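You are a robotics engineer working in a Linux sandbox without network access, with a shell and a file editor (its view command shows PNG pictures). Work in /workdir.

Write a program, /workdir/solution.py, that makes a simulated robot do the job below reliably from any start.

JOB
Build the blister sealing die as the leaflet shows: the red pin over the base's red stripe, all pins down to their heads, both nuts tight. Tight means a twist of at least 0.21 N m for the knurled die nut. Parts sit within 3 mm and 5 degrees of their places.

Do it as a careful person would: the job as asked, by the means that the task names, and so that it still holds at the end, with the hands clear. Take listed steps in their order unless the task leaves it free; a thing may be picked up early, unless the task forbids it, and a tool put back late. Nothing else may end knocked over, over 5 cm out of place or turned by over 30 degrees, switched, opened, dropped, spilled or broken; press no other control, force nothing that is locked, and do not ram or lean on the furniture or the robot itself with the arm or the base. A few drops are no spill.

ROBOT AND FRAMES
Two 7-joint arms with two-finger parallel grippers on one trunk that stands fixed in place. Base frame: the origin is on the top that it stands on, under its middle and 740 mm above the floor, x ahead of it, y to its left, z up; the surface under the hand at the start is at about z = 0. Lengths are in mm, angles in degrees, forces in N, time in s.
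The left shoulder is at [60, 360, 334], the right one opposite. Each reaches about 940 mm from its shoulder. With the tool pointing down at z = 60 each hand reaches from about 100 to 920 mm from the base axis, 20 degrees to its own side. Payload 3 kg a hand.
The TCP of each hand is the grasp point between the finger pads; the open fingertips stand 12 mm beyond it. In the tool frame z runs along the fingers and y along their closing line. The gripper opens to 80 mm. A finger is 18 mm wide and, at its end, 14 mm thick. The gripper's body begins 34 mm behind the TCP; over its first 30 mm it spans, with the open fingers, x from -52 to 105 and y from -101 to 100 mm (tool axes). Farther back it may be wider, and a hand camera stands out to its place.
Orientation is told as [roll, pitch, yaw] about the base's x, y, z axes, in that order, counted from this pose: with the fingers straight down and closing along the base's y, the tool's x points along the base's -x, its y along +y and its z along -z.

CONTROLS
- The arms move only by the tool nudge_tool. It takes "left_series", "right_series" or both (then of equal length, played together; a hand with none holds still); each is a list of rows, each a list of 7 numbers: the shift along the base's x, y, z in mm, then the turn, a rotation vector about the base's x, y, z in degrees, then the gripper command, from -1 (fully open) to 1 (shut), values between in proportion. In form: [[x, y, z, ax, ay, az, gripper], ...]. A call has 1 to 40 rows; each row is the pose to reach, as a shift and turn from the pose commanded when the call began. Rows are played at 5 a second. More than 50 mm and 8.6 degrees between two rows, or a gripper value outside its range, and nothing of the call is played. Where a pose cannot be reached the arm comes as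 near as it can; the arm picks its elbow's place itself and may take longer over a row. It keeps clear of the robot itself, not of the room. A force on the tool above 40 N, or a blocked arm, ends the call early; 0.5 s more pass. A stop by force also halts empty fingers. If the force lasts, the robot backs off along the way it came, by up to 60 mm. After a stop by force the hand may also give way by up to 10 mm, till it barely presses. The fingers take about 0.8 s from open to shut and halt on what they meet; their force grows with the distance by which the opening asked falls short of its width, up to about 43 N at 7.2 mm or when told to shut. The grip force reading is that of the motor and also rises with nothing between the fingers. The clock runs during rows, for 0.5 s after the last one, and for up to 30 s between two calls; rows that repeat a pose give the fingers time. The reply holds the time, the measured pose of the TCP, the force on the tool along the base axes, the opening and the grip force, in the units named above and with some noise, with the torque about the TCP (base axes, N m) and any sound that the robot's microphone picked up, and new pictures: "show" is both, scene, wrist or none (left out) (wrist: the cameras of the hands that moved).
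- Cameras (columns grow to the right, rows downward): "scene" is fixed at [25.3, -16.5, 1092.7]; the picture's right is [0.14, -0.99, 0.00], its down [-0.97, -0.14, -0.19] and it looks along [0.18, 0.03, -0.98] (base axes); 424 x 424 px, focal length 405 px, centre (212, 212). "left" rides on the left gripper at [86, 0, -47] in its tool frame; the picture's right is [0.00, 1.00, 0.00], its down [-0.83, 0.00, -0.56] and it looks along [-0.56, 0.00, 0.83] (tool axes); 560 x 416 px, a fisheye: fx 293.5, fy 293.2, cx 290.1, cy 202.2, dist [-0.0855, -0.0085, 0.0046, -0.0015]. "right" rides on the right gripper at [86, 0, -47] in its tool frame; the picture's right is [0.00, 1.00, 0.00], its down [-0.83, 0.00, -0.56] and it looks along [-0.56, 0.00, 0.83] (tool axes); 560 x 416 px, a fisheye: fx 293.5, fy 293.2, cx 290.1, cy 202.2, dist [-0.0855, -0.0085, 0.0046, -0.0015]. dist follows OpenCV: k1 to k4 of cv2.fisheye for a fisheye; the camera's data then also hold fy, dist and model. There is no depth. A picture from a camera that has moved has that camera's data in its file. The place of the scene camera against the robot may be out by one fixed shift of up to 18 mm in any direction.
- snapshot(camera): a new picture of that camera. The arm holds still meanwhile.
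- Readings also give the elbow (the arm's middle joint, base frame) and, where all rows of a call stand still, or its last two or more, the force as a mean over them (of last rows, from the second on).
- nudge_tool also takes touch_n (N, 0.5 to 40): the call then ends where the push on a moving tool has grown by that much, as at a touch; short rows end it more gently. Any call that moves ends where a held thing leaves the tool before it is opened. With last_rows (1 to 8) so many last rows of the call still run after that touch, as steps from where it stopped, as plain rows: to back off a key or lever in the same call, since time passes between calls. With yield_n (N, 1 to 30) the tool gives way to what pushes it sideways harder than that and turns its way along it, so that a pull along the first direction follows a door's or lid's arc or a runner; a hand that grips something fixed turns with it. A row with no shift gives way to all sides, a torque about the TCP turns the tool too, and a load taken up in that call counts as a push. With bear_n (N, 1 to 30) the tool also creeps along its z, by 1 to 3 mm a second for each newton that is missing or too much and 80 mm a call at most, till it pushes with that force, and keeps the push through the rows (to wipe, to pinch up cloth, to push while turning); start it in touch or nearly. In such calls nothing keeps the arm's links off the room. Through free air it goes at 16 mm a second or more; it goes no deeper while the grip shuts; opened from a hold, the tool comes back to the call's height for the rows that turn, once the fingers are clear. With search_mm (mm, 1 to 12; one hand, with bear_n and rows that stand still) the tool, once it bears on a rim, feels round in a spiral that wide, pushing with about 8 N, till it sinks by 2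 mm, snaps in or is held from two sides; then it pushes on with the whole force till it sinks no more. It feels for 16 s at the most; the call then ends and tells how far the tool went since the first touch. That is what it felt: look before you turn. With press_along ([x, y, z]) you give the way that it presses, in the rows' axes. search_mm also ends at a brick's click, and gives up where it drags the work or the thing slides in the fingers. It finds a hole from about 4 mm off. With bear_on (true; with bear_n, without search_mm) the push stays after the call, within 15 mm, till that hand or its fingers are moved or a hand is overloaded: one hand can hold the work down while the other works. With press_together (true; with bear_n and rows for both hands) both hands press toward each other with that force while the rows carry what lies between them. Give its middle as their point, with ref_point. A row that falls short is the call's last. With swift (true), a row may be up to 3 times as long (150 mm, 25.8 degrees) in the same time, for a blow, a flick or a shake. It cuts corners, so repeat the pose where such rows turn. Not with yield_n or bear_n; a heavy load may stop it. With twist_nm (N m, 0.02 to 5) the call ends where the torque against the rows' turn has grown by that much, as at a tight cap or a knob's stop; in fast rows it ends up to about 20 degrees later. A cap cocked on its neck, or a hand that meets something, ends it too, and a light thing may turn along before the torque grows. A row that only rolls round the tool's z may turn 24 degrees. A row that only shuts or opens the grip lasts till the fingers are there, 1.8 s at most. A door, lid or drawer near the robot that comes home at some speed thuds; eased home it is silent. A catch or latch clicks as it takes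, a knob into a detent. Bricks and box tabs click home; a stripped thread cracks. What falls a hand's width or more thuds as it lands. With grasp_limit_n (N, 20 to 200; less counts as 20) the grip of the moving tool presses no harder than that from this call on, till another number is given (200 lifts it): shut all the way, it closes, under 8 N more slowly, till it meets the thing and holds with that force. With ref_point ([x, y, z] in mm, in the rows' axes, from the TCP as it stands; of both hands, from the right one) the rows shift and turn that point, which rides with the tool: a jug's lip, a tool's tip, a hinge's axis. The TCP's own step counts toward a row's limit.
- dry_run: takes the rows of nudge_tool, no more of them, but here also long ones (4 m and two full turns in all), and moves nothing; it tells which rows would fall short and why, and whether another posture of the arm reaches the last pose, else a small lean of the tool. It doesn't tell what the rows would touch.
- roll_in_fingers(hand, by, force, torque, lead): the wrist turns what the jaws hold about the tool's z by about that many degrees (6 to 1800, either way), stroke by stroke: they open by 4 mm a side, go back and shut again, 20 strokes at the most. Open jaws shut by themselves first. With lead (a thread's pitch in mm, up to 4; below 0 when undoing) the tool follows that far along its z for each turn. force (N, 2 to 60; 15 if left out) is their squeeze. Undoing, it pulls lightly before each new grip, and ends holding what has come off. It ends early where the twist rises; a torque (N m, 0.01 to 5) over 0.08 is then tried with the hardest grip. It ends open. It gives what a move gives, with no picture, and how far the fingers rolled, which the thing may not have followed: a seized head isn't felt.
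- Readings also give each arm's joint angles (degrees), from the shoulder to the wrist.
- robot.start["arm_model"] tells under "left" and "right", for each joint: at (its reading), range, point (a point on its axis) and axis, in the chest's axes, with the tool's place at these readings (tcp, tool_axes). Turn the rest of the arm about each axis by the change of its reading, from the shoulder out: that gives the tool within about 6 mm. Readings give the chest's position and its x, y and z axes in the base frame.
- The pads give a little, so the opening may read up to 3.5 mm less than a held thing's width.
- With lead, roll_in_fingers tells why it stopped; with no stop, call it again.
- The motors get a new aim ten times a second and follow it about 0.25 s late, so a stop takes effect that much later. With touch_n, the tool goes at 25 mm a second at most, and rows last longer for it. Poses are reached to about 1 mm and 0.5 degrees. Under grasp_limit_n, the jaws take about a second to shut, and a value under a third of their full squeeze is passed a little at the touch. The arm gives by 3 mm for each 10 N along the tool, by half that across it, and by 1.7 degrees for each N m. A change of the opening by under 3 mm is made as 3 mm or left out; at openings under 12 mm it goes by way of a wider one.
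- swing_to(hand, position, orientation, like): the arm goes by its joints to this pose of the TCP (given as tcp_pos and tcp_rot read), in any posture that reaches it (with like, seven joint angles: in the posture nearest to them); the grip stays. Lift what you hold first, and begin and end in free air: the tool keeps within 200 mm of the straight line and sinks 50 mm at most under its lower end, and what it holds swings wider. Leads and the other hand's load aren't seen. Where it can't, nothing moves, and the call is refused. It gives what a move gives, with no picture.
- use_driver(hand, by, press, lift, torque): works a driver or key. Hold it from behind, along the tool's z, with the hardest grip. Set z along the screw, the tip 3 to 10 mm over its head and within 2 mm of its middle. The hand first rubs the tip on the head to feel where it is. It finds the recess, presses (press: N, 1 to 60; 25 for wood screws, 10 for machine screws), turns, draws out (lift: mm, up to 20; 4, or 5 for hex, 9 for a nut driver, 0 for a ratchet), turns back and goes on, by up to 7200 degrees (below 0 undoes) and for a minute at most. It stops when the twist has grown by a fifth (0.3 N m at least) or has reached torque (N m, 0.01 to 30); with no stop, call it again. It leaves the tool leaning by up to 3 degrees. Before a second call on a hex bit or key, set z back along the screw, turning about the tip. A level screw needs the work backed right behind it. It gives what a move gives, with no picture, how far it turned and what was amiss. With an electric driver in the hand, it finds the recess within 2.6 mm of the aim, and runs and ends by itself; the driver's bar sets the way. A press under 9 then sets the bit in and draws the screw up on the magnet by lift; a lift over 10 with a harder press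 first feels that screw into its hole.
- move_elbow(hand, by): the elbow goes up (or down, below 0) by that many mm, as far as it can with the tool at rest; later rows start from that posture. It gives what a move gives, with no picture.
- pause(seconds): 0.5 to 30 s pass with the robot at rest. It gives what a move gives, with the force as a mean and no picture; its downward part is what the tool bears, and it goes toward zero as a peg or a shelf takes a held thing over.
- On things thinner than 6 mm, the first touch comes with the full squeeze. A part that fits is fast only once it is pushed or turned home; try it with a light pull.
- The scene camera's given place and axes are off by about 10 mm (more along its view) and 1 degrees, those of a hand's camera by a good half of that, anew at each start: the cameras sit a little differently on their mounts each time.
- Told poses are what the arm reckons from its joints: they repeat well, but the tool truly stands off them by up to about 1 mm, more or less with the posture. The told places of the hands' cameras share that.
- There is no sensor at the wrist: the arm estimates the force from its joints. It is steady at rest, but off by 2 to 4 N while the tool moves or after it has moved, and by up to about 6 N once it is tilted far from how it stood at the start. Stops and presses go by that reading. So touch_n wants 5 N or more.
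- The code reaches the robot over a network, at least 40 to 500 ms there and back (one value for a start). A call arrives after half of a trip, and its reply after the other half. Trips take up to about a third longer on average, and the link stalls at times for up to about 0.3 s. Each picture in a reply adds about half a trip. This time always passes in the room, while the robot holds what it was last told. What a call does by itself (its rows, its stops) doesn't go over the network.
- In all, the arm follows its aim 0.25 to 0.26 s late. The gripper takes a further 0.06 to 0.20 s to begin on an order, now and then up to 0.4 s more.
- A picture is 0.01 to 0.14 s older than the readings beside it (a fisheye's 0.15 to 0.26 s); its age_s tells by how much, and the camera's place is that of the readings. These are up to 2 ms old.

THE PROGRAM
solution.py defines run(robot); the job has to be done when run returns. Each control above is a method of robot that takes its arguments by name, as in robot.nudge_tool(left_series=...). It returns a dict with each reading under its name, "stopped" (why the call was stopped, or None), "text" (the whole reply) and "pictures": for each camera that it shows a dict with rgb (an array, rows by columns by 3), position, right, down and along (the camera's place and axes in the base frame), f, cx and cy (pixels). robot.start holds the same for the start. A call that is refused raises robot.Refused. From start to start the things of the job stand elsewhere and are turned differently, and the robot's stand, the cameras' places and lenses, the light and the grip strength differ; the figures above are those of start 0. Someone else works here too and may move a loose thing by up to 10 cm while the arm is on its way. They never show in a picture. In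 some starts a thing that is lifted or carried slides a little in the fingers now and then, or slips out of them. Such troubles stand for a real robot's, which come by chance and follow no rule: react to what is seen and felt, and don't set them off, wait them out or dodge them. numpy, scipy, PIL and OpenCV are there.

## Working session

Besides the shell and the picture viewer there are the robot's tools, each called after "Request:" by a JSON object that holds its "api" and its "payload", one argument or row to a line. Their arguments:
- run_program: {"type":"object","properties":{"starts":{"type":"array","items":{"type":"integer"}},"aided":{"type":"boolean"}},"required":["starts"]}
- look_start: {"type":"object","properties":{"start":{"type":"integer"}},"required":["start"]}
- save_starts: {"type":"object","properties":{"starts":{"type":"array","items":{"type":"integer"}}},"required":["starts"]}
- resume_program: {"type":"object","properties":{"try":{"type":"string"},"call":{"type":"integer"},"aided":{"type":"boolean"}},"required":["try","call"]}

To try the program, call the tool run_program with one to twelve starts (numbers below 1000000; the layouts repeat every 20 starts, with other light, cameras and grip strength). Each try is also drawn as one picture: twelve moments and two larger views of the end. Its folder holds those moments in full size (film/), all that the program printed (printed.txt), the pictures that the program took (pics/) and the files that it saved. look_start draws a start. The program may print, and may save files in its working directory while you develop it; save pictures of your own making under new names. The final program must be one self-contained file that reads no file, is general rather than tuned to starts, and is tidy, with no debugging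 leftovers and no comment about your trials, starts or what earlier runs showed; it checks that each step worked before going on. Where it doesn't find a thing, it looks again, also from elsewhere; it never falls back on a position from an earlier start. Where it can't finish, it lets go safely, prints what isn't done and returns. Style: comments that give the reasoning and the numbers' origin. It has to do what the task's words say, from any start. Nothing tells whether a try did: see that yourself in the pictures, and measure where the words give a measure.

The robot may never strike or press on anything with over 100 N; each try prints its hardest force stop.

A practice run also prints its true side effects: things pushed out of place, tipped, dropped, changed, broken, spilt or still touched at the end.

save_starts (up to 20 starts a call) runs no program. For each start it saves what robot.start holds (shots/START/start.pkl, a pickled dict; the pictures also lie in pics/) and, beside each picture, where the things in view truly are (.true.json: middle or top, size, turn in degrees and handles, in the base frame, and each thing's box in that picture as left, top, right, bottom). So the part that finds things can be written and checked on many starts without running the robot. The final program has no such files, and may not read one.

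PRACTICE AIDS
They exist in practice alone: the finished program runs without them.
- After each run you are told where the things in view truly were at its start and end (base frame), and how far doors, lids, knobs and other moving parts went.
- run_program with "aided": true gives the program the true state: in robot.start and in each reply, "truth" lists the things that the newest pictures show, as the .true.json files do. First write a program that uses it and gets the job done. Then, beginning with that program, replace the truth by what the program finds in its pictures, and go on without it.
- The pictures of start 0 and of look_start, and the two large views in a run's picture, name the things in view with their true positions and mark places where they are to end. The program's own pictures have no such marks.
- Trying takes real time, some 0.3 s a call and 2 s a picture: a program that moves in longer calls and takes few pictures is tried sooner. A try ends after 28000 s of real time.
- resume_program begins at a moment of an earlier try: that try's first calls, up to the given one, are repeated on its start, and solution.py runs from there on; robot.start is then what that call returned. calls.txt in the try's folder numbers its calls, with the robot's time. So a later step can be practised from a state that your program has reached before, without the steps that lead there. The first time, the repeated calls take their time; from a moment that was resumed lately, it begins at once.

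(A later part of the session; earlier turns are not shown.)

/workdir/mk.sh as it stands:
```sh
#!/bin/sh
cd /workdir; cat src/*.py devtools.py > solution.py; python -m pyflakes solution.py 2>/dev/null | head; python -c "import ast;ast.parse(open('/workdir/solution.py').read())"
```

```bash
cd /workdir && ./mk.sh && wc -l src/*.py devtools.py && cat src/00_head.py src/10_geom.py src/20_view.py
```

```text
    9 src/00_head.py
   90 src/10_geom.py
  172 src/20_view.py
  199 src/30_shapes.py
   18 src/40_calib.py
   60 src/42_room.py
  234 src/44_find.py
  187 src/50_hand.py
  169 src/60_plan.py
  471 src/70_job.py
   67 devtools.py
 1676 total
import itertools
from collections import namedtuple
from functools import cached_property

import cv2
import numpy as np
from scipy import ndimage
from scipy.spatial.transform import Rotation

# ------------------------------------------------------------------ geometry

UP = np.array([0.0, 0.0, 1.0])
TOOL_DOWN = np.diag([-1.0, 1.0, -1.0])     # the tool's axes at roll = pitch = yaw = 0


def vec(*parts):
    return np.hstack(parts).astype(float)


def unit(v):
    v = np.asarray(v, float)
    return v / np.maximum(np.linalg.norm(v, axis=-1, keepdims=True), 1e-9)


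def length(v):
    return float(np.linalg.norm(v))


def turn(axis, degrees):
    return Rotation.from_rotvec(unit(axis) * np.radians(degrees)).as_matrix()


def turn_between(a, b):
    """Rotation vector (degrees, base axes) that takes orientation a to orientation b."""
    return Rotation.from_matrix(b @ a.T).as_rotvec(degrees=True)


def angle(a, b):
    return float(np.degrees(np.arccos(np.clip(unit(a) @ unit(b), -1, 1))))


def shortest_turn(a, b):
    """The smallest rotation that takes direction a to direction b."""
    axis = np.cross(a, b)
    if length(axis) < 1e-6:
        axis = np.cross(a, [0.3, 0.9, 0.1])
    return turn(axis, angle(a, b))


def tool(yaw=0.0, pitch=0.0, roll=0.0):
    return Rotation.from_euler("xyz", [roll, pitch, yaw], degrees=True).as_matrix() @ TOOL_DOWN


def bearing(v):
    return float(np.degrees(np.arctan2(v[1], v[0])))


class Pose:
    """A rigid placement: position p and axes R."""

    def __init__(self, p, R=None):
        self.p = np.array(p, float)
        self.R = np.eye(3) if R is None else np.array(R, float)

    def __matmul__(self, other):
        return Pose(self.R @ other.p + self.p, self.R @ other.R)

    def inverse(self):
        return Pose(-self.R.T @ self.p, self.R.T)

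    def apply(self, points):
        return np.asarray(points, float) @ self.R.T + self.p

    def local(self, points):
        return (np.asarray(points, float) - self.p) @ self.R

    def shifted(self, shift):
        return Pose(self.p + shift, self.R)

    def raised(self, dz):
        return self.shifted(dz * UP)

    def nudged(self, six):
        """Shifted by six[:3] and turned about its own origin by six[3:] (degrees, base axes)."""
        return Pose(self.p + six[:3], Rotation.from_rotvec(six[3:], degrees=True).as_matrix() @ self.R)

    @property
    def axis(self):
        return self.R[:, 2]

    @property
    def tilt(self):
        return angle(self.axis, UP)


def box_corners(low, high):
    return np.array(list(itertools.product(*zip(low, high))), float)


# ------------------------------------------------------------------ pictures

TIP = 12.5          # the fingertips beyond the TCP (12 by the data sheet, plus the pads' rim)
TABLE_TINT = np.array([-0.27, -0.19, 4.8])      # the green top, before a camera's cast of up to 0.07


class View:
    """A hand camera's picture, with the camera's place corrected by its hand's calibration."""

    def __init__(self, picture, tool_pose, opening, mount_error):
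        self.rgb = np.asarray(picture["rgb"])
        self.image = cv2.GaussianBlur(self.rgb.astype(np.float32), (0, 0), 0.6)
        axes = np.column_stack([picture["right"], picture["down"], picture["along"]])
        self.told = Pose(picture["position"], Rotation.from_matrix(axes).as_matrix())
        self.focal = vec(picture["f"], picture.get("fy", picture["f"]))
        self.centre = vec(picture["cx"], picture["cy"])
        self.dist = np.asarray(picture["dist"], float)
        self.tool, self.opening = tool_pose, opening
        self._likeness = None, None
        self.correct(mount_error)

    def correct(self, mount_error):
        self.camera = self.told @ Pose(np.zeros(3)).nudged(mount_error)
        for stale in ("free", "edges", "roundness"):
            self.__dict__.pop(stale, None)

    def _bend(self, theta):
        k, t2 = self.dist, theta * theta
        return 1 + t2 * (k[0] + t2 * (k[1] + t2 * (k[2] + t2 * k[3])))

    def project(self, points, camera=None):
        d = (camera or self.camera).local(points)
        r = np.hypot(d[..., 0], d[..., 1]) + 1e-9
        theta = np.minimum(np.arctan2(r, d[..., 2]), 1.45)     # past the lens's rim in any case
        return d[..., :2] * (theta * self._bend(theta) / r)[..., None] * self.focal + self.centre

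    @cached_property
    def free(self):
        """Mask of the pixels that show the room: not the lens's dark rim, the palm or the fingers."""
        mask = np.zeros(self.rgb.shape[:2], np.uint8)
        cv2.circle(mask, tuple(int(c) for c in self.centre), int(0.94 * self.focal[0]), 1, -1)
        palm = np.array([[24, y, -33] for y in range(-110, 111, 10)], float)
        edge = self.project(self.tool.apply(palm))
        cv2.fillPoly(mask, [np.int32(np.vstack([edge, [[900, 900], [-300, 900]]]))], 0)
        for side in (-1, 1):
            y = self.opening / 2
            for low, high in (((-10, y - 0.5, -9), (10, y + 15.5, TIP + 1)),
                              ((-12, y + 5, -36), (12, y + 29, -7))):
                corners = self.project(self.tool.apply(box_corners(low, high) * [1, side, 1]))
                cv2.fillConvexPoly(mask, cv2.convexHull(np.int32(corners)), 0)
        return cv2.erode(mask, np.ones((5, 5), np.uint8), borderValue=0)

    def sees(self, pixels):
        return sample(self.free, pixels, cv2.INTER_NEAREST) > 0

    @cached_property
    def tints(self):
        """log R/G, log B/G and log brightness, less the table's: free of colour cast and exposure."""
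        logs = np.log(self.image + 6)       # the offset keeps the grain of black things from counting as colour
        tints = np.dstack([logs[..., 0] - logs[..., 1], logs[..., 2] - logs[..., 1], logs.mean(2)])
        some, table = tints[::4, ::4][self.free[::4, ::4] > 0], TABLE_TINT
        for _ in range(3):
            alike = some[np.linalg.norm(some[:, :2] - table[:2], axis=1) < 0.12]
            if len(alike) > 200:
                table = np.median(alike, 0)
        return tints - np.float32(table)

    def likeness(self, kind):
        """How like the kind's colour each pixel is, from 0 to 1."""
        if self._likeness[0] is not kind:
            off = np.square(np.square((self.tints - np.float32(kind.tint)) / np.float32(kind.spread)))
            self._likeness = kind, np.exp(-0.5 * (off @ np.ones(3, np.float32)))
        return self._likeness[1]

    @cached_property
    def edges(self):
        """Each pixel's edge direction as a doubled-angle vector, of length near 1 on a clear edge."""
        image = 16 * np.sqrt(self.image)       # the root lifts the edges of dark things
        dx, dy = (cv2.Sobel(image, -1, *order) / 8 for order in ((1, 0), (0, 1)))
        xx, yy, xy = ((a * b).sum(2) for a, b in ((dx, dx), (dy, dy), (dx, dy)))
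        return np.float32(np.dstack([xx - yy, 2 * xy]) * (self.free / (xx + yy + 36))[..., None])

    @cached_property
    def roundness(self):
        """High where edges of all directions lie close together, as round a small part."""
        amount, net = (cv2.GaussianBlur(np.float32(e), (0, 0), 7) for e in (np.linalg.norm(self.edges, axis=2), self.edges))
        return amount - np.linalg.norm(net, axis=2)


def sample(image, pixels, mode=cv2.INTER_LINEAR):
    """The image's values at an array of (column, row) places; zero outside."""
    pixels = np.asarray(pixels, np.float32)
    flat = pixels.reshape(-1, 2)
    padded = np.vstack([flat, np.zeros((1000 - len(flat) % 1000, 2), np.float32)])    # remap limits the sides
    values = cv2.remap(image, padded.reshape(-1, 1000, 2), None, mode)
    return values.reshape(len(padded), -1)[:len(flat)].reshape(pixels.shape[:-1] + image.shape[2:])


def edge_strength(view, pixels, normals, offsets):
    """Colour change per pixel across each outline point, at even offsets along its normal."""
    step = offsets[1] - offsets[0]
    span = np.r_[offsets[0] - step, offsets, offsets[-1] + step]
    along = normals[:, ::-1] * [1, -1]
    line = pixels[:, None] + normals[:, None] * span[None, :, None]
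    colour = sum(sample(view.image, line + s * along[:, None]) for s in (-0.8, 0, 0.8)) / 3
    return np.linalg.norm(colour[:, 2:] - colour[:, :-2], axis=2) / (2 * step)


def outline_in(view, shape, pose):
    """The shape's outline points that are in view: points (shape's frame), pixels, normals."""
    points, tangents = shape.outline(pose.local(view.camera.p))
    pixels = view.project(pose.apply(points))
    along = unit(view.project(pose.apply(points + 0.2 * tangents)) - pixels)
    seen = view.sees(pixels)
    return points[seen], pixels[seen], (along[:, ::-1] * [1, -1])[seen]


def match_edges(view, shape, pose, reach):
    """For each outline point, the best colour edge within reach pixels across it."""
    points, pixels, normals = outline_in(view, shape, pose)
    offsets = np.arange(-reach - 0.5, reach + 0.6, 0.5)
    strength = edge_strength(view, pixels, normals, offsets)
    inner = strength[:, 1:-1]
    peak = (inner >= strength[:, :-2]) & (inner > strength[:, 2:])
    # The root keeps a glint nearby from outbidding a fainter edge at the expected place.
    merit = peak * np.sqrt(inner) * np.exp(-0.5 * (offsets[1:-1] / (0.8 * reach)) ** 2)
    best = merit.argmax(1) + 1
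    rows = np.arange(len(points))
    before, top, after = (strength[rows, best + k] for k in (-1, 0, 1))
    shift = offsets[best] + 0.25 * (before - after) / np.minimum(before - 2 * top + after, -1e-6)
    weight = (merit.max(1, initial=0) > 0) * np.clip((top - 2.0) / 8.0, 0, 1)     # grain gives about 2
    return points, pixels + normals * np.clip(shift, -reach, reach)[:, None], normals, weight


def robust_solve(residuals, start, spread, weight, scale):
    """Gauss-Newton with Cauchy weights; spread is each unknown's prior about zero (0 holds it)."""
    x, free = np.array(start, float), np.flatnonzero(spread)
    for _ in range(3):
        r = residuals(x)
        J = np.column_stack([(residuals(x + 0.01 * np.eye(len(x))[i]) - r) / 0.01 for i in free])
        # Neighbouring outline points err together, so each counts as good to a whole pixel.
        w = weight / (1 + (r / scale) ** 2)
        prior = 1 / spread[free] ** 2
        x[free] -= np.linalg.solve(J.T @ (J * w[:, None]) + np.diag(prior), J.T @ (w * r) + prior * x[free])
    return x


def refine(views, shape, pose, spread, reaches=(4, 2.5, 1.5, 1.5), axes=np.eye(3)):
    """Fit the shape's outline to the views; gives the pose and the share of it that lies on edges.

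    spread tells how far it may shift along, and turn about, these axes through its middle."""
    spread, x = np.array(spread, float), np.zeros(6)
    centred, back = pose @ Pose(shape.middle), Pose(-shape.middle)

    def moved(six):
        return centred.nudged(vec(axes @ six[:3], axes @ six[3:])) @ back

    for reach in reaches:
        matches = [match_edges(v, shape, moved(x), reach) for v in views]
        weight = np.concatenate([m[3] for m in matches])
        if len(weight) < 12:
            return pose, 0.0

        def residuals(six):
            trial = moved(six)
            return np.concatenate([((v.project(trial.apply(points)) - target) * normals).sum(1)
                                   for v, (points, target, normals, _) in zip(views, matches)])

        x = robust_solve(residuals, x, spread, weight, 0.3 * reach)
    return moved(x), float(np.mean(np.sqrt(weight) * (np.abs(residuals(x)) < 0.8)))
```

```bash
cd /workdir && cat src/30_shapes.py src/40_calib.py src/42_room.py
```

```text
# ------------------------------------------------------------------ the parts' shapes
# Plates and base: x runs along the part toward the red pin's end, y across, z = 0 on the top face.

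def rectangle(half_x, half_y, centre=(0, 0), step=4.0):
    """Points round a rectangle, clear of its corners, and their outward normals."""
    points, normals = [], []
    for n in ((1, 0), (-1, 0), (0, 1), (0, -1)):
        out, run = (half_x, half_y) if n[0] else (half_y, half_x)
        for s in np.linspace(2 - run, run - 2, max(2, int(2 * run / step))):
            points.append(vec(centre, 0) + out * vec(n, 0) + s * vec(-n[1], n[0], 0))
            normals.append(vec(n, 0))
    return np.array(points), np.array(normals)


def circle(count):
    a = np.arange(count) * 2 * np.pi / count
    return np.column_stack([np.cos(a), np.sin(a), np.zeros(count)])


def shell(low, high, step):
    """Points on the faces of a box."""
    sides = [np.linspace(a, b, int(np.ceil((b - a) / step)) + 1) for a, b in zip(low, high)]
    points = np.array(list(itertools.product(*sides)))
    return points[((points == low) | (points == high)).any(1)]


class Slab:
    """A flat thing: the edges of its top face, and its bulk as (half length, half width, top) blocks."""

    middle = np.zeros(3)

    def __init__(self, rims, blocks, prints=()):
        edges = rims + list(prints)
        self.points, self.normals = (np.vstack([edge[k] for edge in edges]) for k in (0, 1))
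        self.printed = np.arange(len(self.points)) >= sum(len(p) for p, _ in rims)
        self.blocks, self.half = blocks, np.array(blocks[0][:2])
        self.skin = rectangle(*(self.half - 8), step=20)[0]       # where its colour shows
        self.bulk = shell(vec(-self.half, -10), vec(self.half, 0), 15)

    def outline(self, eye):
        # Where the wall below a rim shows, rim and wall are alike in colour; those rims are left out.
        keep = self.printed | ((unit(eye - self.points) * self.normals).sum(1) < 0.03)
        return self.points[keep], np.cross(UP, self.normals[keep])

    def tops(self, pose, x, y):
        """The height of the thing over these places; later blocks replace earlier ones."""
        plane = pose.p[2] - ((x - pose.p[0]) * pose.axis[0] + (y - pose.p[1]) * pose.axis[1]) / pose.axis[2]
        local = np.abs(pose.local(np.dstack([x, y, plane])))
        tops = np.full(x.shape, -np.inf)
        for half_x, half_y, top in self.blocks:
            tops[(local[..., 0] <= half_x) & (local[..., 1] <= half_y)] = top
        return plane + tops


class Tent(Slab):
    """The leaflet, from the middle of its foot: x along the foot, y away from the reader."""

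    HALF, LEAN, HEIGHT, DEPTH = 210.0, 141.0, 265.0, 200.0

    def __init__(self):
        run, rise = np.arange(-206, 207, 6.0)[:, None], np.arange(0.02, 0.9, 0.02)[:, None]
        slope = vec(0, self.LEAN, self.HEIGHT)
        lines = [(run * [1, 0, 0], vec(1, 0, 0))] + [(rise * slope + [s * self.HALF, 0, 0], unit(slope)) for s in (-1, 1)]
        self.points = np.vstack([p for p, _ in lines])
        self.tangents = np.vstack([np.tile(t, (len(p), 1)) for p, t in lines])
        self.half = vec(self.HALF, self.DEPTH)

    def outline(self, eye):
        return self.points, self.tangents

    def tops(self, pose, x, y):
        along, back, _ = pose.local(np.dstack([x, y, 0 * x])).transpose(2, 0, 1)
        margin = 5      # paper may bow
        inside = (np.abs(along) < self.HALF + margin) & (back > -margin) & (back < self.DEPTH + margin)
        return np.where(inside, np.minimum((back + margin) / self.LEAN, 1) * (self.HEIGHT + margin), -np.inf)


# All sizes were measured in rectified hand-camera pictures and checked by touch.
BASE_TOP, STAND_TOP, TRAY_TOP, RACK_TOP = 12.0, 16.0, 12.0, 30.0
STUD_X, STRIPE_X = 118.0, 70.8
BRASS_HOLES = [(-40.0, 44.0), (40.0, 44.0), (0.0, -44.0)]
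RED_HOLE = (STRIPE_X, 0.0)
STUD_HOLES = [(-STUD_X, 0.0), (STUD_X, 0.0)]
HOLE_R = 4.5
PLATE_HALF, WINDOW_HALF = (135.0, 56.0), (60.0, 19.0)
WEB_Y = (PLATE_HALF[1] + WINDOW_HALF[1]) / 2


def plate_shape():
    window, inward = rectangle(*WINDOW_HALF, step=3.0)
    ring = circle(24)
    holes = [(vec(c, 0) + HOLE_R * ring, -ring) for c in BRASS_HOLES + STUD_HOLES + [RED_HOLE]]
    return Slab([rectangle(*PLATE_HALF), (window, -inward)] + holes, [(*PLATE_HALF, 0), (*WINDOW_HALF, -np.inf)])


PLATE = plate_shape()
BASE = Slab([rectangle(139.3, 59.3)], [(140, 60, 0), (165, 13, 0)], [rectangle(8, 50, (STRIPE_X, 0))])
STAND = Slab([rectangle(99, 51)], [(99, 51, 0), (86, 52, -13)])
TRAY = Slab([rectangle(120, 40)], [(120, 40, 0), (115, 36, -8)])
RACK = Slab([rectangle(88, 16)], [(89, 17, 0)])
LEAFLET = Tent()


class Turned:
    """A part of round section: its profile as (height, radius) from foot to top, and its bore."""

    def __init__(self, profile, bore=0.0):
        self.z, self.r = np.array(profile, float).T
        self.bore = bore
        self.height, self.radius = self.z[-1], self.r.max()
        self.half, self.middle = vec(self.height, self.radius), self.height / 2 * UP
        self.skin = np.vstack([circle(6) * 0.65 * self.radius + share * self.height * UP for share in (0.65, 0.9)])
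        self.bulk = np.vstack([circle(8) * r + z * UP for z, r in profile])
        slope = unit(np.column_stack([np.diff(self.z), -np.diff(self.r)]))
        self.faces = np.vstack([[0, -1], slope, [0, 1]])      # outward (radial, axial) normals

    def outline(self, eye):
        ring = circle(int(16 + 3 * self.radius))
        around = np.cross(UP, ring)
        points, tangents = [], []
        for k, (z, r) in enumerate(zip(self.z, self.r)):
            rim = ring * r + z * UP
            facing = [((ring * nr + nz * UP) * (eye - rim)).sum(1) > 0 for nr, nz in self.faces[k:k + 2]]
            keep = facing[0] != facing[1]
            if k in (0, len(self.z) - 1) and facing[k > 0][0] and self.bore:      # an end face shows
                keep[:] = True
                points.append(ring[::2] * self.bore + z * UP)
                tangents.append(around[::2])
            points.append(rim[keep])
            tangents.append(around[keep])
        for k, (nr, nz) in enumerate(self.faces[1:-1]):
            cosine = (self.r[k] * nr - nz * (eye[2] - self.z[k])) / max(nr * np.hypot(*eye[:2]), 1e-6)
            if abs(cosine) < 1:
                share = np.arange(0.5, self.z[k + 1] - self.z[k], 1.0)[:, None] / (self.z[k + 1] - self.z[k])
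                for side in (-1, 1):
                    a = np.arctan2(eye[1], eye[0]) + side * np.arccos(cosine)
                    out = np.array([np.cos(a), np.sin(a), 0])
                    low, high = (out * self.r[i] + self.z[i] * UP for i in (k, k + 1))
                    points.append(low + share * (high - low))
                    tangents.append(unit(high - low) + 0 * share)
        points, tangents = np.vstack(points), np.vstack(tangents)
        # Leave out what the part itself hides.
        way = points[:, None] + unit(eye - points)[:, None] * np.arange(1.0, 28, 2.0)[:, None]
        inside = np.hypot(way[..., 0], way[..., 1]) < np.interp(way[..., 2], self.z, self.r, 0, 0) - 0.15
        keep = ~inside.any(1)
        return points[keep], tangents[keep]

    def resting(self, axis):
        """Its pose with the axis so, its middle over the origin and its lowest point at z = 0."""
        axis = unit(axis)
        lowest = (self.z * axis[2] - self.r * np.hypot(*axis[:2])).min()
        return Pose(vec(-axis[:2] * self.height / 2, -lowest), shortest_turn(UP, axis))

    def tops(self, pose, x, y):
        tops = np.full(x.shape, -np.inf)
        for z in np.linspace(self.z[0], self.height, 9):
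            centre, r = pose.apply(z * UP), np.interp(z, self.z, self.r)
            near = np.hypot(x - centre[0], y - centre[1]) <= r + 0.5
            tops[near] = np.maximum(tops[near], centre[2] + r * np.hypot(*pose.axis[:2]))
        return tops


PIN = Turned([(0, 2.0), (4.5, 3.8), (18, 3.8), (18.01, 6.0), (33.5, 6.0), (36, 4.5)])
SPACER = Turned([(0, 11.0), (28, 11.0)], bore=5.3)
NUT = Turned([(0, 9.0), (4.5, 9.0), (4.51, 15.0), (16, 15.0)], bore=4.05)
STUD = Turned([(0, 4.0), (53, 4.0), (54, 3.0)])


class Kind:
    """A sort of thing: its shape, and its tint (see View.tints) with the spread that light gives it."""

    def __init__(self, name, shape, tint=None, spread=(0.1, 0.1, 0.5)):
        self.name, self.shape, self.tint, self.spread = name, shape, tint, np.array(spread)


class Part(Kind):
    """A kind that is handled: the jaws take it across this width, on the band between two heights of its
    axis (of a plate: of the web beside its window), with the TCP at the height hold if there is room."""

    def __init__(self, name, shape, tint, spread, width, band, hold):
        super().__init__(name, shape, tint, spread)
        self.width, self.band, self.hold = width, band, hold


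TABLE = Kind("table", None, (0.0, 0.0, 0.1), (0.12, 0.12, 0.45))
BLUE_BASE = Kind("base", BASE, (0.0, 0.42, 0.1), (0.16, 0.16, 0.9))
GREY_TRAY = Kind("tray", TRAY, (0.26, 0.19, -0.45), (0.1, 0.1, 0.55))
WHITE_RACK = Kind("rack", RACK, (0.28, 0.15, 0.55), (0.1, 0.1, 0.4))
PAPER = Kind("leaflet", LEAFLET, (0.3, 0.12, 0.4), (0.13, 0.13, 0.45))
WOODEN_STAND, STEEL_STUD = Kind("stand", STAND), Kind("stud", STUD)
# The holds leave the fingertips just above what the seated part rests on.
CAVITY_PLATE = Part("cavity plate", PLATE, (0.56, 0.0, -0.15), (0.2, 0.16, 0.8), 37, (-10, 0), 0.5)
GASKET = Part("gasket", PLATE, (0.75, -0.3, 0.1), (0.17, 0.14, 0.8), 37, (-5, 0), 6)
DIE_SPACER = Part("spacer", SPACER, (0.26, 0.17, 0.0), (0.14, 0.13, 1.0), 22, (0, 28), 26)
DIE_NUT = Part("nut", NUT, (0.27, 0.21, -1.4), (0.16, 0.16, 0.8), 30, (4.5, 16), 16)
BRASS_PIN = Part("brass pin", PIN, (0.38, -0.38, -0.25), (0.2, 0.25, 1.1), 12, (18.5, 34), 32)
RED_PIN = Part("red pin", PIN, (1.25, 0.08, -0.35), (0.45, 0.22, 1.1), 12, (18.5, 34), 32)


def calibrate(views, base):
    """The camera's error on its mount (shift, turn) and the base's pose, from views all round it."""
    spread = vec([6] * 3, [0.7] * 3, 20, 20, 1.0, 0, 0, 5)     # mount errors as the data sheet tells
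    x = np.zeros(12)
    for reach in (18, 12, 8, 5, 3, 2, 1.5):
        for view in views:
            view.correct(x[:6])
        matches = [match_edges(v, BASE, base.nudged(x[6:]), reach) for v in views]

        def residuals(x):
            pose, error = base.nudged(x[6:]), Pose(np.zeros(3)).nudged(x[:6])
            return np.concatenate([((v.project(pose.apply(points), v.told @ error) - target) * normals).sum(1)
                                   for v, (points, target, normals, _) in zip(views, matches)])

        x = robust_solve(residuals, x, spread, np.concatenate([m[3] for m in matches]), 0.3 * reach)
    return x[:6], base.nudged(x[6:]), float(np.mean(np.abs(residuals(x)) < 0.8))


# ------------------------------------------------------------------ the room as a height map

class Thing:
    def __init__(self, kind, pose):
        self.kind, self.pose = kind, pose

    @property
    def middle(self):
        return self.pose.apply(self.kind.shape.middle)


def grid_over(low, high, step):
    return np.meshgrid(np.arange(low[0], high[0], step), np.arange(low[1], high[1], step), indexing="ij")


def placed(points, poses):
    """The points of a rigid thing at each of these poses."""
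    axes, origins = np.float32([pose.R.T for pose in poses]), np.float32([pose.p for pose in poses])
    return np.float32(points) @ axes + origins[:, None]


class Heights:
    """The top of these things over the table, in cells of 2 mm. Whatever is clear of it can rise straight up."""

    LOW, HIGH, STEP = vec(-100, -800), vec(900, 800), 2.0
    X, Y = grid_over(LOW, HIGH, STEP)

    def __init__(self, things, least=0.0):
        self.z = np.full(self.X.shape, least, np.float32)
        self._grown = {0: self.z}
        for thing in things:
            reach = length(thing.kind.shape.half) + 20
            (a, b), (c, d) = (self.cells(thing.pose.p + s * reach) for s in (-1, 1))
            part = np.s_[a:c + 1, b:d + 1]
            self.z[part] = np.maximum(self.z[part], thing.kind.shape.tops(thing.pose, self.X[part], self.Y[part]))

    def cells(self, points):
        cells = np.rint((points[..., :2] - np.float32(self.LOW)) / self.STEP).astype(np.int32)
        return tuple(np.clip(cells[..., k], 0, self.z.shape[k] - 1) for k in (0, 1))

    def under(self, points, margin=0):
        """The greatest height within the margin round each point."""
        if margin not in self._grown:
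            size = 2 * int(margin / self.STEP) + 1
            self._grown[margin] = cv2.dilate(self.z, cv2.getStructuringElement(cv2.MORPH_ELLIPSE, (size, size)))
        return self._grown[margin][self.cells(points)]

    def gaps(self, clouds, margin=0):
        """How far each cloud of points may sink before it touches; below zero, how far it must rise."""
        return (clouds[..., 2] - self.under(clouds, margin)).min(-1)

    def shows(self, eye, points):
        """Which of the points can be seen from the eye."""
        shown = np.ones(points.shape[:-1], bool)
        for share in np.linspace(0.2, 0.9, 14) ** 2:
            way = points + share * (eye - points)
            shown &= way[..., 2] > self.under(way) - 2
        return shown
```

```bash
cd /workdir && cat src/44_find.py src/50_hand.py
```

```text
# ------------------------------------------------------------------ finding things in pictures

TABLE_LOW, TABLE_HIGH = (70, -700), (690, 700)      # where the arms can work


class Plan:
    """The level plane at height z, pieced together from pictures: each place mostly from its steepest view."""

    STEP = 4.0

    def __init__(self, views, z, heights, draped=False):
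        x, y = grid_over(TABLE_LOW, TABLE_HIGH, self.STEP)
        self.views, self.points = views, np.dstack([x, y, z + 0 * x])
        if draped:
            self.points[..., 2] = np.clip(heights.under(self.points) + 8, z, 70)
        self.pixels = [view.project(self.points) for view in views]
        weights = np.array([view.sees(pixels) * heights.shows(view.camera.p, self.points)
                            * unit(view.camera.p - self.points)[..., 2] ** 12
                            for view, pixels in zip(views, self.pixels)])
        self.weights = weights / (weights.sum(0) + 1e-7)

    def of(self, measure):
        return np.float32(sum(weight * sample(measure(view), pixels)
                              for view, pixels, weight in zip(self.views, self.pixels, self.weights)))

    @cached_property
    def table(self):
        """Mask of the table's top, with all that stands on it; the floor round it is green too, but darker."""
        labels, _ = ndimage.label(ndimage.binary_opening(self.of(lambda view: view.likeness(TABLE)) > 0.5, iterations=3))
        sizes = np.bincount(labels.ravel())
        sizes[0] = 0
        cells = np.argwhere(sizes[labels] > 0.15 * sizes.max())
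        return cv2.fillConvexPoly(np.zeros(labels.shape, np.uint8), cv2.convexHull(np.int32(cells[:, ::-1])), 1)


def rough_slab(views, kind, z, heights, half=None):
    """The best place for a rectangle of the kind's colour with another colour round it: pose, score."""
    step, rim = Plan.STEP, 14.0
    half = kind.shape.half if half is None else half
    plan = Plan(views, z, heights)
    like, points = plan.of(lambda view: view.likeness(kind)), plan.points
    reach = step * np.ceil(length(half + rim) / step)
    x, y = grid_over((-reach, -reach), (reach + 1, reach + 1), step)
    best = None, -1.0
    for yaw in range(-180, 0, 3):
        local = Pose(np.zeros(3), turn(UP, yaw)).local(np.dstack([x, y, 0 * x]))[..., :2]
        outside = (np.abs(local) - half).max(-1)
        inner, ring = outside < 0, (outside > 0) & (outside < rim)
        if kind is PAPER:       # the strip at its foot goes on toward the back
            ring &= local[..., 1] < 0
        score = cv2.filter2D(like, -1, np.float32(inner / inner.sum() - ring / ring.sum()),
                             borderType=cv2.BORDER_CONSTANT)
        cell = np.unravel_index(score.argmax(), score.shape)
        if score[cell] > best[1]:
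            best = Pose(points[cell], turn(UP, yaw)), float(score[cell])
    return best


def steep_views(views, point, count):
    seeing = [v for v in views if v.sees(v.project(point[None]))[0]] or views
    return sorted(seeing, key=lambda v: angle(v.camera.p - point, UP))[:count]


WIDE_REACHES = (12, 8, 5, 3, 2, 1.5)


def find_leaflet(views):
    half = vec(Tent.HALF, 30)
    pose, score = rough_slab(views, PAPER, 0, Heights([]), half)
    if score < 0.25:
        return None
    foot = pose @ Pose([0, -half[1], 0])
    return refine(steep_views(views, foot.p, 4), LEAFLET, foot, (15, 15, 0, 0, 0, 4), WIDE_REACHES)[0]


def both_ways(pose):
    return [pose, pose @ Pose(np.zeros(3), turn(UP, 180))]


def find_slab(views, kind, z, heights, rise=0.0):
    """A flat thing whose top is at z (give or take rise), the right way round: its pose or None."""
    pose, score = rough_slab(views, kind, z, heights)
    if score < 0.4:
        return None
    near = steep_views(views, pose.p, 3)
    spread = (10, 10, rise, rise / 5, rise / 5, 3)
    fits = [refine(near, kind.shape, way, spread, WIDE_REACHES) for way in both_ways(pose)]
    return max(fits, key=lambda fit: fit[1])[0]


def find_base(views, heights):
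    """The die's base, with its x toward the red stripe: its pose or None."""
    def redness(pose):
        stripe = pose.apply([[STRIPE_X, y, 0] for y in range(-40, 41, 10)])
        return sum(sample(view.likeness(RED_PIN), view.project(stripe)).sum() for view in views)

    pose = find_slab(views, BLUE_BASE, BASE_TOP, heights)
    return pose and max(both_ways(pose), key=redness)


def find_plate(views, kind, z, heights):
    """A plate on its stand, at height z, or wherever else it has come to lie: its pose or None."""
    fits = []
    for top in (z, z - STAND_TOP, z + 18):
        pose = find_slab(views, kind, top, heights, rise=0 if top == z else 10)
        if pose:
            score, _ = scored_fit(steep_views(views, pose.p, 3), kind, pose, (1, 1, 1, 0.2, 0.2, 0.2))
            fits.append((score * (1 if top == z else 0.9), pose))
            if score > 0.6:
                break
    return best_of(fits)[1] if fits else None


def near_any(thing, others):
    reach = thing.kind.shape.radius + 12
    return any(other.kind is thing.kind and length((other.middle - thing.middle)[:2]) < reach for other in others)


def postures(shape):
    """The directions of the axis in which a turned part may rest: upright, lying, leaning, upside down."""
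    axes = [UP] + list(circle(16)) + list(circle(10) + 1.2 * UP) + [-UP]
    return [UP] + list(circle(12)[:6]) if shape is SPACER else axes


def outline_score(view, kind, pose, shifts):
    """For each shift of the pose, how well outline and colour fit the picture (0 to 1)."""
    points, pixels, normals = outline_in(view, kind.shape, pose)
    if len(pixels) < 20:
        return np.zeros(len(shifts))

    def shifted(points):
        places = pose.apply(points)
        start = view.project(places)
        slopes = np.array([view.project(places + step) - start for step in np.eye(3)])
        return np.float32(start) + np.tensordot(np.float32(shifts), np.float32(slopes), 1)

    doubled = np.column_stack([normals[:, 0] ** 2 - normals[:, 1] ** 2, 2 * normals[:, 0] * normals[:, 1]])
    edge = sample(view.edges, shifted(points)).reshape(len(shifts), -1) @ np.float32(doubled).ravel() / len(pixels)
    skin = shifted(kind.shape.skin)
    seen = view.sees(skin)
    colour = (sample(view.likeness(kind), skin) * seen).sum(1) / np.maximum(seen.sum(1), 1)
    return np.maximum(edge, 0) * (0.2 + 0.8 * colour)


def agreed_score(views, kind, pose, shifts=np.zeros((1, 3))):
    """The mean of the two best views' scores: two must agree, while a third may have the part hidden."""
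    return np.sort([outline_score(view, kind, pose, shifts) for view in views], 0)[-2:].mean(0)


def scored_fit(views, kind, pose, spread, **options):
    pose, quality = refine(views, kind.shape, pose, spread, **options)
    return float(np.sqrt(agreed_score(views, kind, pose)[0] * quality)), pose


def best_of(scored):
    return max(scored, key=lambda entry: entry[0])


def fit_turned(views, kind, floor, centre, radius, step, guesses=()):
    """The part of this kind near the centre, in whatever posture it rests: (score, pose)."""
    x, y = grid_over((-radius, -radius), (radius + 0.1, radius + 0.1), step)
    places = np.column_stack([x.ravel() + centre[0], y.ravel() + centre[1], 0 * x.ravel()])
    places[:, 2] = floor.under(places)
    anchor = vec(centre[:2], np.median(places[:, 2]))
    rough = []
    for axis in postures(kind.shape):
        pose = kind.shape.resting(axis).shifted(anchor)
        scores = agreed_score(views, kind, pose, places - anchor)
        rough.append((scores.max(), pose.shifted(places[scores.argmax()] - anchor)))
    upright, others = rough[0][1], [pose for _, pose in sorted(rough[1:], key=lambda entry: -entry[0])[:2]]
    fits = []
    for pose in [upright, *others, *guesses]:
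        lean = 0 if abs(pose.axis[2]) > 0.999 else 12
        score, pose = scored_fit(views, kind, pose, (3, 3, 2, lean, lean, lean))
        fits.append((score * (0.88 if lean else 1), pose))      # a fit that is free to tilt always gains a little
    return best_of(fits)


def fit_plate(views, kind, guess):
    """The plate near this pose, either way round: (score, pose)."""
    return best_of(scored_fit(views, kind, way, (6, 6, 3, 1, 1, 3), reaches=WIDE_REACHES) for way in both_ways(guess))


def fit_held(view, kind, held):
    """The part in the fingers, where it can only have slid along the pads and turned between them."""
    axes = view.tool.R
    x, z = grid_over((-12, -12), (12.1, 12.1), 1.0)
    slides = np.column_stack([x.ravel(), 0 * x.ravel(), z.ravel()]) @ axes.T
    rough = []
    for swing in np.arange(-10, 10.1) * (1.5 if kind.shape is PLATE else 3):
        pose = view.tool @ Pose(np.zeros(3), turn([0, 1, 0], swing)) @ held
        # One view tells depth poorly, so of poses that look alike the least slide is taken.
        scores = outline_score(view, kind, pose, slides) / (1 + (x * x + z * z).ravel() / 300 + (swing / 35) ** 2)
        rough.append((scores.max(), pose.shifted(slides[scores.argmax()])))
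    still = scored_fit([view], kind, view.tool @ held, (1, 0.3, 1, 0.3, 1.5, 0.3), axes=axes)
    slid = scored_fit([view], kind, best_of(rough)[1], (3, 0.3, 3, 0.3, 4, 0.3), axes=axes)
    score, pose = slid if slid[0] > 1.15 * still[0] else still
    return score, view.tool.inverse() @ pose


def fit_seated(views, kind, seat, depth):
    """The part on its stud or in its hole, at the seat or up to depth above it: (score, pose)."""
    lifts = np.arange(0, depth + 0.1, 1.0)[:, None] * UP
    pose = seat.shifted(lifts[agreed_score(views, kind, seat, lifts).argmax()])
    if kind.shape is PLATE:
        return scored_fit(views, kind, pose, (2, 2, 4, 2, 2, 1), reaches=WIDE_REACHES)
    return scored_fit(views, kind, pose, (0.4, 0.4, 3, 0, 0, 0))


def find_turned(plan, kind, floor):
    """Where parts of the kind may be, anywhere on the table: (score, thing), best first."""
    def promise(view):
        like = view.likeness(kind)
        spot, around = (cv2.GaussianBlur(like, (0, 0), s * kind.shape.radius) for s in (0.45, 2.0))
        return view.roundness * (spot - 0.6 * around)

    x, y = plan.points[..., 0], plan.points[..., 1]
    off_limits = (floor.under(plan.points) > 60) | (np.hypot(x - 60, np.abs(y) - 360) < 100) | (np.hypot(x, y) < 55)
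    level = plan.of(promise) * plan.table * ~off_limits     # not on the leaflet, the arms' feet or the pole's
    peaks = np.argwhere((level == ndimage.maximum_filter(level, 7)) & (level > 0.004))
    found = []
    for i, j in sorted(peaks, key=lambda p: -level[tuple(p)])[:10]:
        centre = plan.points[i, j]
        seeing = [v for v in plan.views if floor.shows(v.camera.p, vec(centre[:2], floor.under(centre) + 20))]
        score, pose = fit_turned(steep_views(seeing or plan.views, centre, 3), kind, floor, centre, 18, 2.0)
        # The rack's ends and the stripe's look like parts; a part up there is possible, but less likely.
        found.append((score * (0.7 if pose.p[2] > 9 else 1), Thing(kind, pose)))
    kept = []
    for score, thing in sorted(found, key=lambda f: -f[0]):
        if score > 0.2 and not near_any(thing, [other for _, other in kept]):
            kept.append((score, thing))
    return kept


# ------------------------------------------------------------------ one arm

def finger_points(opening, margin=0.0):
    """Both fingers in the tool frame: 18 by 14 mm at the pads, bent outward toward the palm."""
    layers = []
    for z in np.linspace(TIP, -34, 10):
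        half, outer = np.interp(z, [-34, -8], [11, 9]) + margin, np.interp(z, [-24, -6], [28, 14]) + margin
        layers.append(shell((-half, 0, z), (half, outer, z), 4.0) if z == TIP else
                      rectangle(half + 2, outer / 2, (0, outer / 2), 5.0)[0].clip((-half, 0, 0), (half, 99, 0)) + z * UP)
    one = np.vstack(layers) + [0, opening / 2, 0]
    return np.vstack([one, one * [1, -1, 1]])


# The rest of the hand, measured in the other hand's pictures.
CAMERA_PLACE = vec(86, 0, -47)
BODY = np.vstack([shell((-22, -101, -104), (22, 101, -34), 10),                                   # palm
                  shell((-52, -16, -83), (-28, 16, -46), 10),                                     # connector box
                  Pose([95, 0, -66], turn([0, 1, 0], 45)).apply(shell([-12] * 3, [12] * 3, 8)),   # camera
                  shell((30, -13, -80), (80, 13, -72), 10)]                                       # its bracket
                 + [circle(int(0.6 * r)) * r - back * UP for r, back in                           # the last link
                    ((66, 115), (88, 115), (88, 150), (46, 180), (46, 210), (46, 240), (46, 270), (46, 300))])
WRIST_BACK = 207.0      # from the TCP to the sixth joint's level, by the arm model


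class Trouble(Exception):
    """A step went wrong in a way that a fresh look and another try may mend."""


def between(a, b, share):
    return a.nudged(share * vec(b.p - a.p, turn_between(a.R, b.R)))


def apart(a, b):
    """Distance and angle between two poses."""
    return length(b.p - a.p), float(np.degrees(np.arccos(np.clip((np.sum(a.R * b.R) - 1) / 2, -1, 1))))


def subdivide(start, waypoints, step, step_degrees):
    poses = []
    for a, b in zip([start] + list(waypoints), waypoints):
        count = int(np.ceil(max(*np.divide(apart(a, b), (step, step_degrees)), 1)))
        poses += [between(a, b, (k + 1) / count) for k in range(count)]
    return poses


def turned_about(pose, point, degrees):
    """The pose turned about the upright line through the point."""
    return Pose(point, turn(UP, degrees)) @ pose.shifted(-point)


class Hand:
    MID_TWIST = -45.0       # the middle of the last joint's range of -209 to 119 degrees

    def __init__(self, robot, side):
        self.robot, self.side = robot, side
        self.sign = 1 if side == "left" else -1
        self.shoulder = vec(robot.start["arm_model"][side]["point"][1]) + robot.start["chest position"]
        self.note(robot.start)
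        self.aim, self.grip = self.pose, -1.0
        self.mount_error = np.zeros(6)
        self.base = None        # the die's base as this arm reckons it, which cancels most of the arm's own error
        self.load = None        # the thing in the fingers
        self.held = None        # its pose in the tool frame
        self.shunned = []       # (pose, cost): tool poses that were out of reach or led to trouble

    # ---- commands

    def note(self, reply):
        roll, pitch, yaw = reply[self.side + "_tcp_rot"]
        self.pose = Pose(reply[self.side + "_tcp_pos"], tool(yaw, pitch, roll))
        self.opening = reply[self.side + "_grip_width"]
        self.wrist_angle = reply[self.side + "_joint angles"][6]
        self.stopped = reply.get("stopped") or ""
        self.reply = reply

    def rows(self, poses):
        series, last = [], np.zeros(3)
        for pose in poses:
            short = turn_between(self.aim.R, pose.R)
            last = min(short, short - 360 * unit(short), key=lambda way: length(way - last))   # on past half a turn
            series.append(vec(pose.p - self.aim.p, last, self.grip).tolist())
        return {self.side + "_series": series}

    def play(self, poses, **options):
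        """Play these rows; True if the tool got to the last one."""
        for first in range(0, len(poses), 20):      # 20 rows turn by less than 180 degrees
            part = poses[first:first + 20]
            self.note(self.robot.nudge_tool(**self.rows(part), show="none", **options))
            self.aim = part[-1]
            shift, degrees = apart(self.pose, self.aim)
            if self.stopped or shift > 4 or degrees > 2.5 or "bear_n" in options:
                self.aim = self.pose
                self.check_load()
                return False
        self.check_load()
        return True

    def check_load(self):
        if self.load and self.opening < self.load.kind.width - 5:
            name, self.load = self.load.kind.name, None
            raise Trouble(f"the {name} slipped out of the fingers")

    def move(self, *waypoints, step=45, step_degrees=8, **options):
        return self.play(subdivide(self.aim, waypoints, step, step_degrees), **options)

    def go(self, *waypoints, **options):
        if not self.move(*waypoints, **options):
            self.shunned.append((waypoints[-1], 3))
            raise Trouble(f"the {self.side} arm was held up: {self.stopped or 'out of reach'}")

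    def feel_to(self, z, force, step=3):
        """Straight up or down to this height, unless the force comes first; gives the height reached."""
        start = self.aim
        self.move(start.raised(z - start.p[2]), step=step, touch_n=force)
        if "row's line" in self.stopped:
            self.aim = start.raised(self.pose.p[2] - start.p[2])
        return self.pose.p[2]

    def set_opening(self, width):
        self.grip = float(np.clip(1 - width / 40, -1, 1))
        self.play([self.aim])

    def look(self):
        self.note(self.robot.pause(seconds=0.5))    # a picture is up to 0.26 s old; the arm must be still by then
        picture = self.robot.snapshot(camera=self.side)["pictures"][self.side]
        return View(picture, self.pose, self.opening, self.mount_error)

    def reaches(self, poses):
        return "every row is in reach" in self.robot.dry_run(**self.rows(poses))["text"]

    # ---- reach and ways

    def polar(self, pose, twist_near=MID_TWIST):
        """Bearing and radius of the wrist from the shoulder; twist (about the last joint's angle), pitch, roll."""
        off, axes = pose.p - WRIST_BACK * pose.axis - self.shoulder, pose.R @ TOOL_DOWN
        twist = self.sign * (bearing(axes[:, 0]) - bearing(off))
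        return vec(bearing(off), np.hypot(*off[:2]), twist_near + (twist - twist_near + 180) % 360 - 180,
                   -np.degrees(np.arcsin(axes[2, 0].clip(-1, 1))), bearing(axes[2, :0:-1]))

    def strain(self, pose):
        """A cost that grows toward the limits of reach, as dry runs map them, and is infinite beyond."""
        heading, radius, twist, _, _ = self.polar(pose)
        outward = -pose.axis @ turn(UP, heading)[:, 0]      # a wrist that leans outward runs out of joint 6
        if not (295 < radius < 788 and -190 < twist < 100):
            return np.inf
        cost = ((twist - self.MID_TWIST) / 130) ** 4 + ((radius - 540) / 250) ** 8 + (max(outward, 0) / 0.35) ** 2
        for other, weight in self.shunned:
            shift, degrees = apart(pose, other)
            cost += weight * np.exp(-(np.hypot(*(pose.p - other.p)[:2]) / 25) ** 2 - (degrees / 14) ** 2)
        return cost

    def forearm(self, poses):
        """The underside of wrist and forearm at these poses; the forearm rises by 20 degrees or more."""
        wrists = np.array([pose.p - WRIST_BACK * pose.axis for pose in poses])
        inward = unit((self.shoulder - wrists) * [1, 1, 0])
        clouds = [wrists + run * inward + side * np.cross(UP, inward) + (0.35 * max(run - 88, 0) - 70) * UP
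                  for run in range(30, 340, 30) for side in (-60, -30, 0, 30, 60)]
        return np.stack(clouds, 1)

    def route(self, start, goal, heights, cargo):
        """Poses that swing round the shoulder, within reach, from over start to over goal, 25 mm over all."""
        a, b = self.polar(start, self.wrist_angle if start is self.aim else self.MID_TWIST), self.polar(goal)
        poses = []
        for share in np.linspace(0, 1, 2 + int(np.max(np.abs(b - a) / [2.5, 30, 4.5, 5, 5]))):
            heading, radius, twist, pitch, roll = a + share * (b - a)
            axes = tool(heading + self.sign * twist, pitch, roll)
            place = self.shoulder + radius * turn(UP, heading)[:, 0] + WRIST_BACK * axes[:, 2]
            poses.append(Pose(vec(place[:2], start.p[2] + share * (goal.p[2] - start.p[2])), axes))
        bulk = np.vstack([BODY, finger_points(80), finger_points(0), cargo])
        gaps = np.minimum(heights.gaps(placed(bulk, poses), 20), heights.gaps(self.forearm(poses), 20))
        needed = np.array([pose.p[2] for pose in poses]) + np.maximum(25 - gaps, 0)
        levels = np.minimum(np.maximum.accumulate(needed), np.maximum.accumulate(needed[::-1])[::-1])
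        return [pose.raised(level - pose.p[2]) for pose, level in zip(poses, levels)]

    def travel(self, goal, heights):
        cargo = self.held.apply(self.load.kind.shape.bulk) if self.load else np.zeros((0, 3))
        way = self.route(self.aim, goal, heights, cargo)
        # The way up and the way down are calls of their own, so that no corner is cut.
        if way[0].p[2] > self.aim.p[2] + 3:
            self.go(way[0], step=30)
        if way[-1].p[2] > goal.p[2] + 3:
            self.go(*way[1:])
            self.go(goal, step=30)
        else:
            self.go(*way[1:-1], goal)
```

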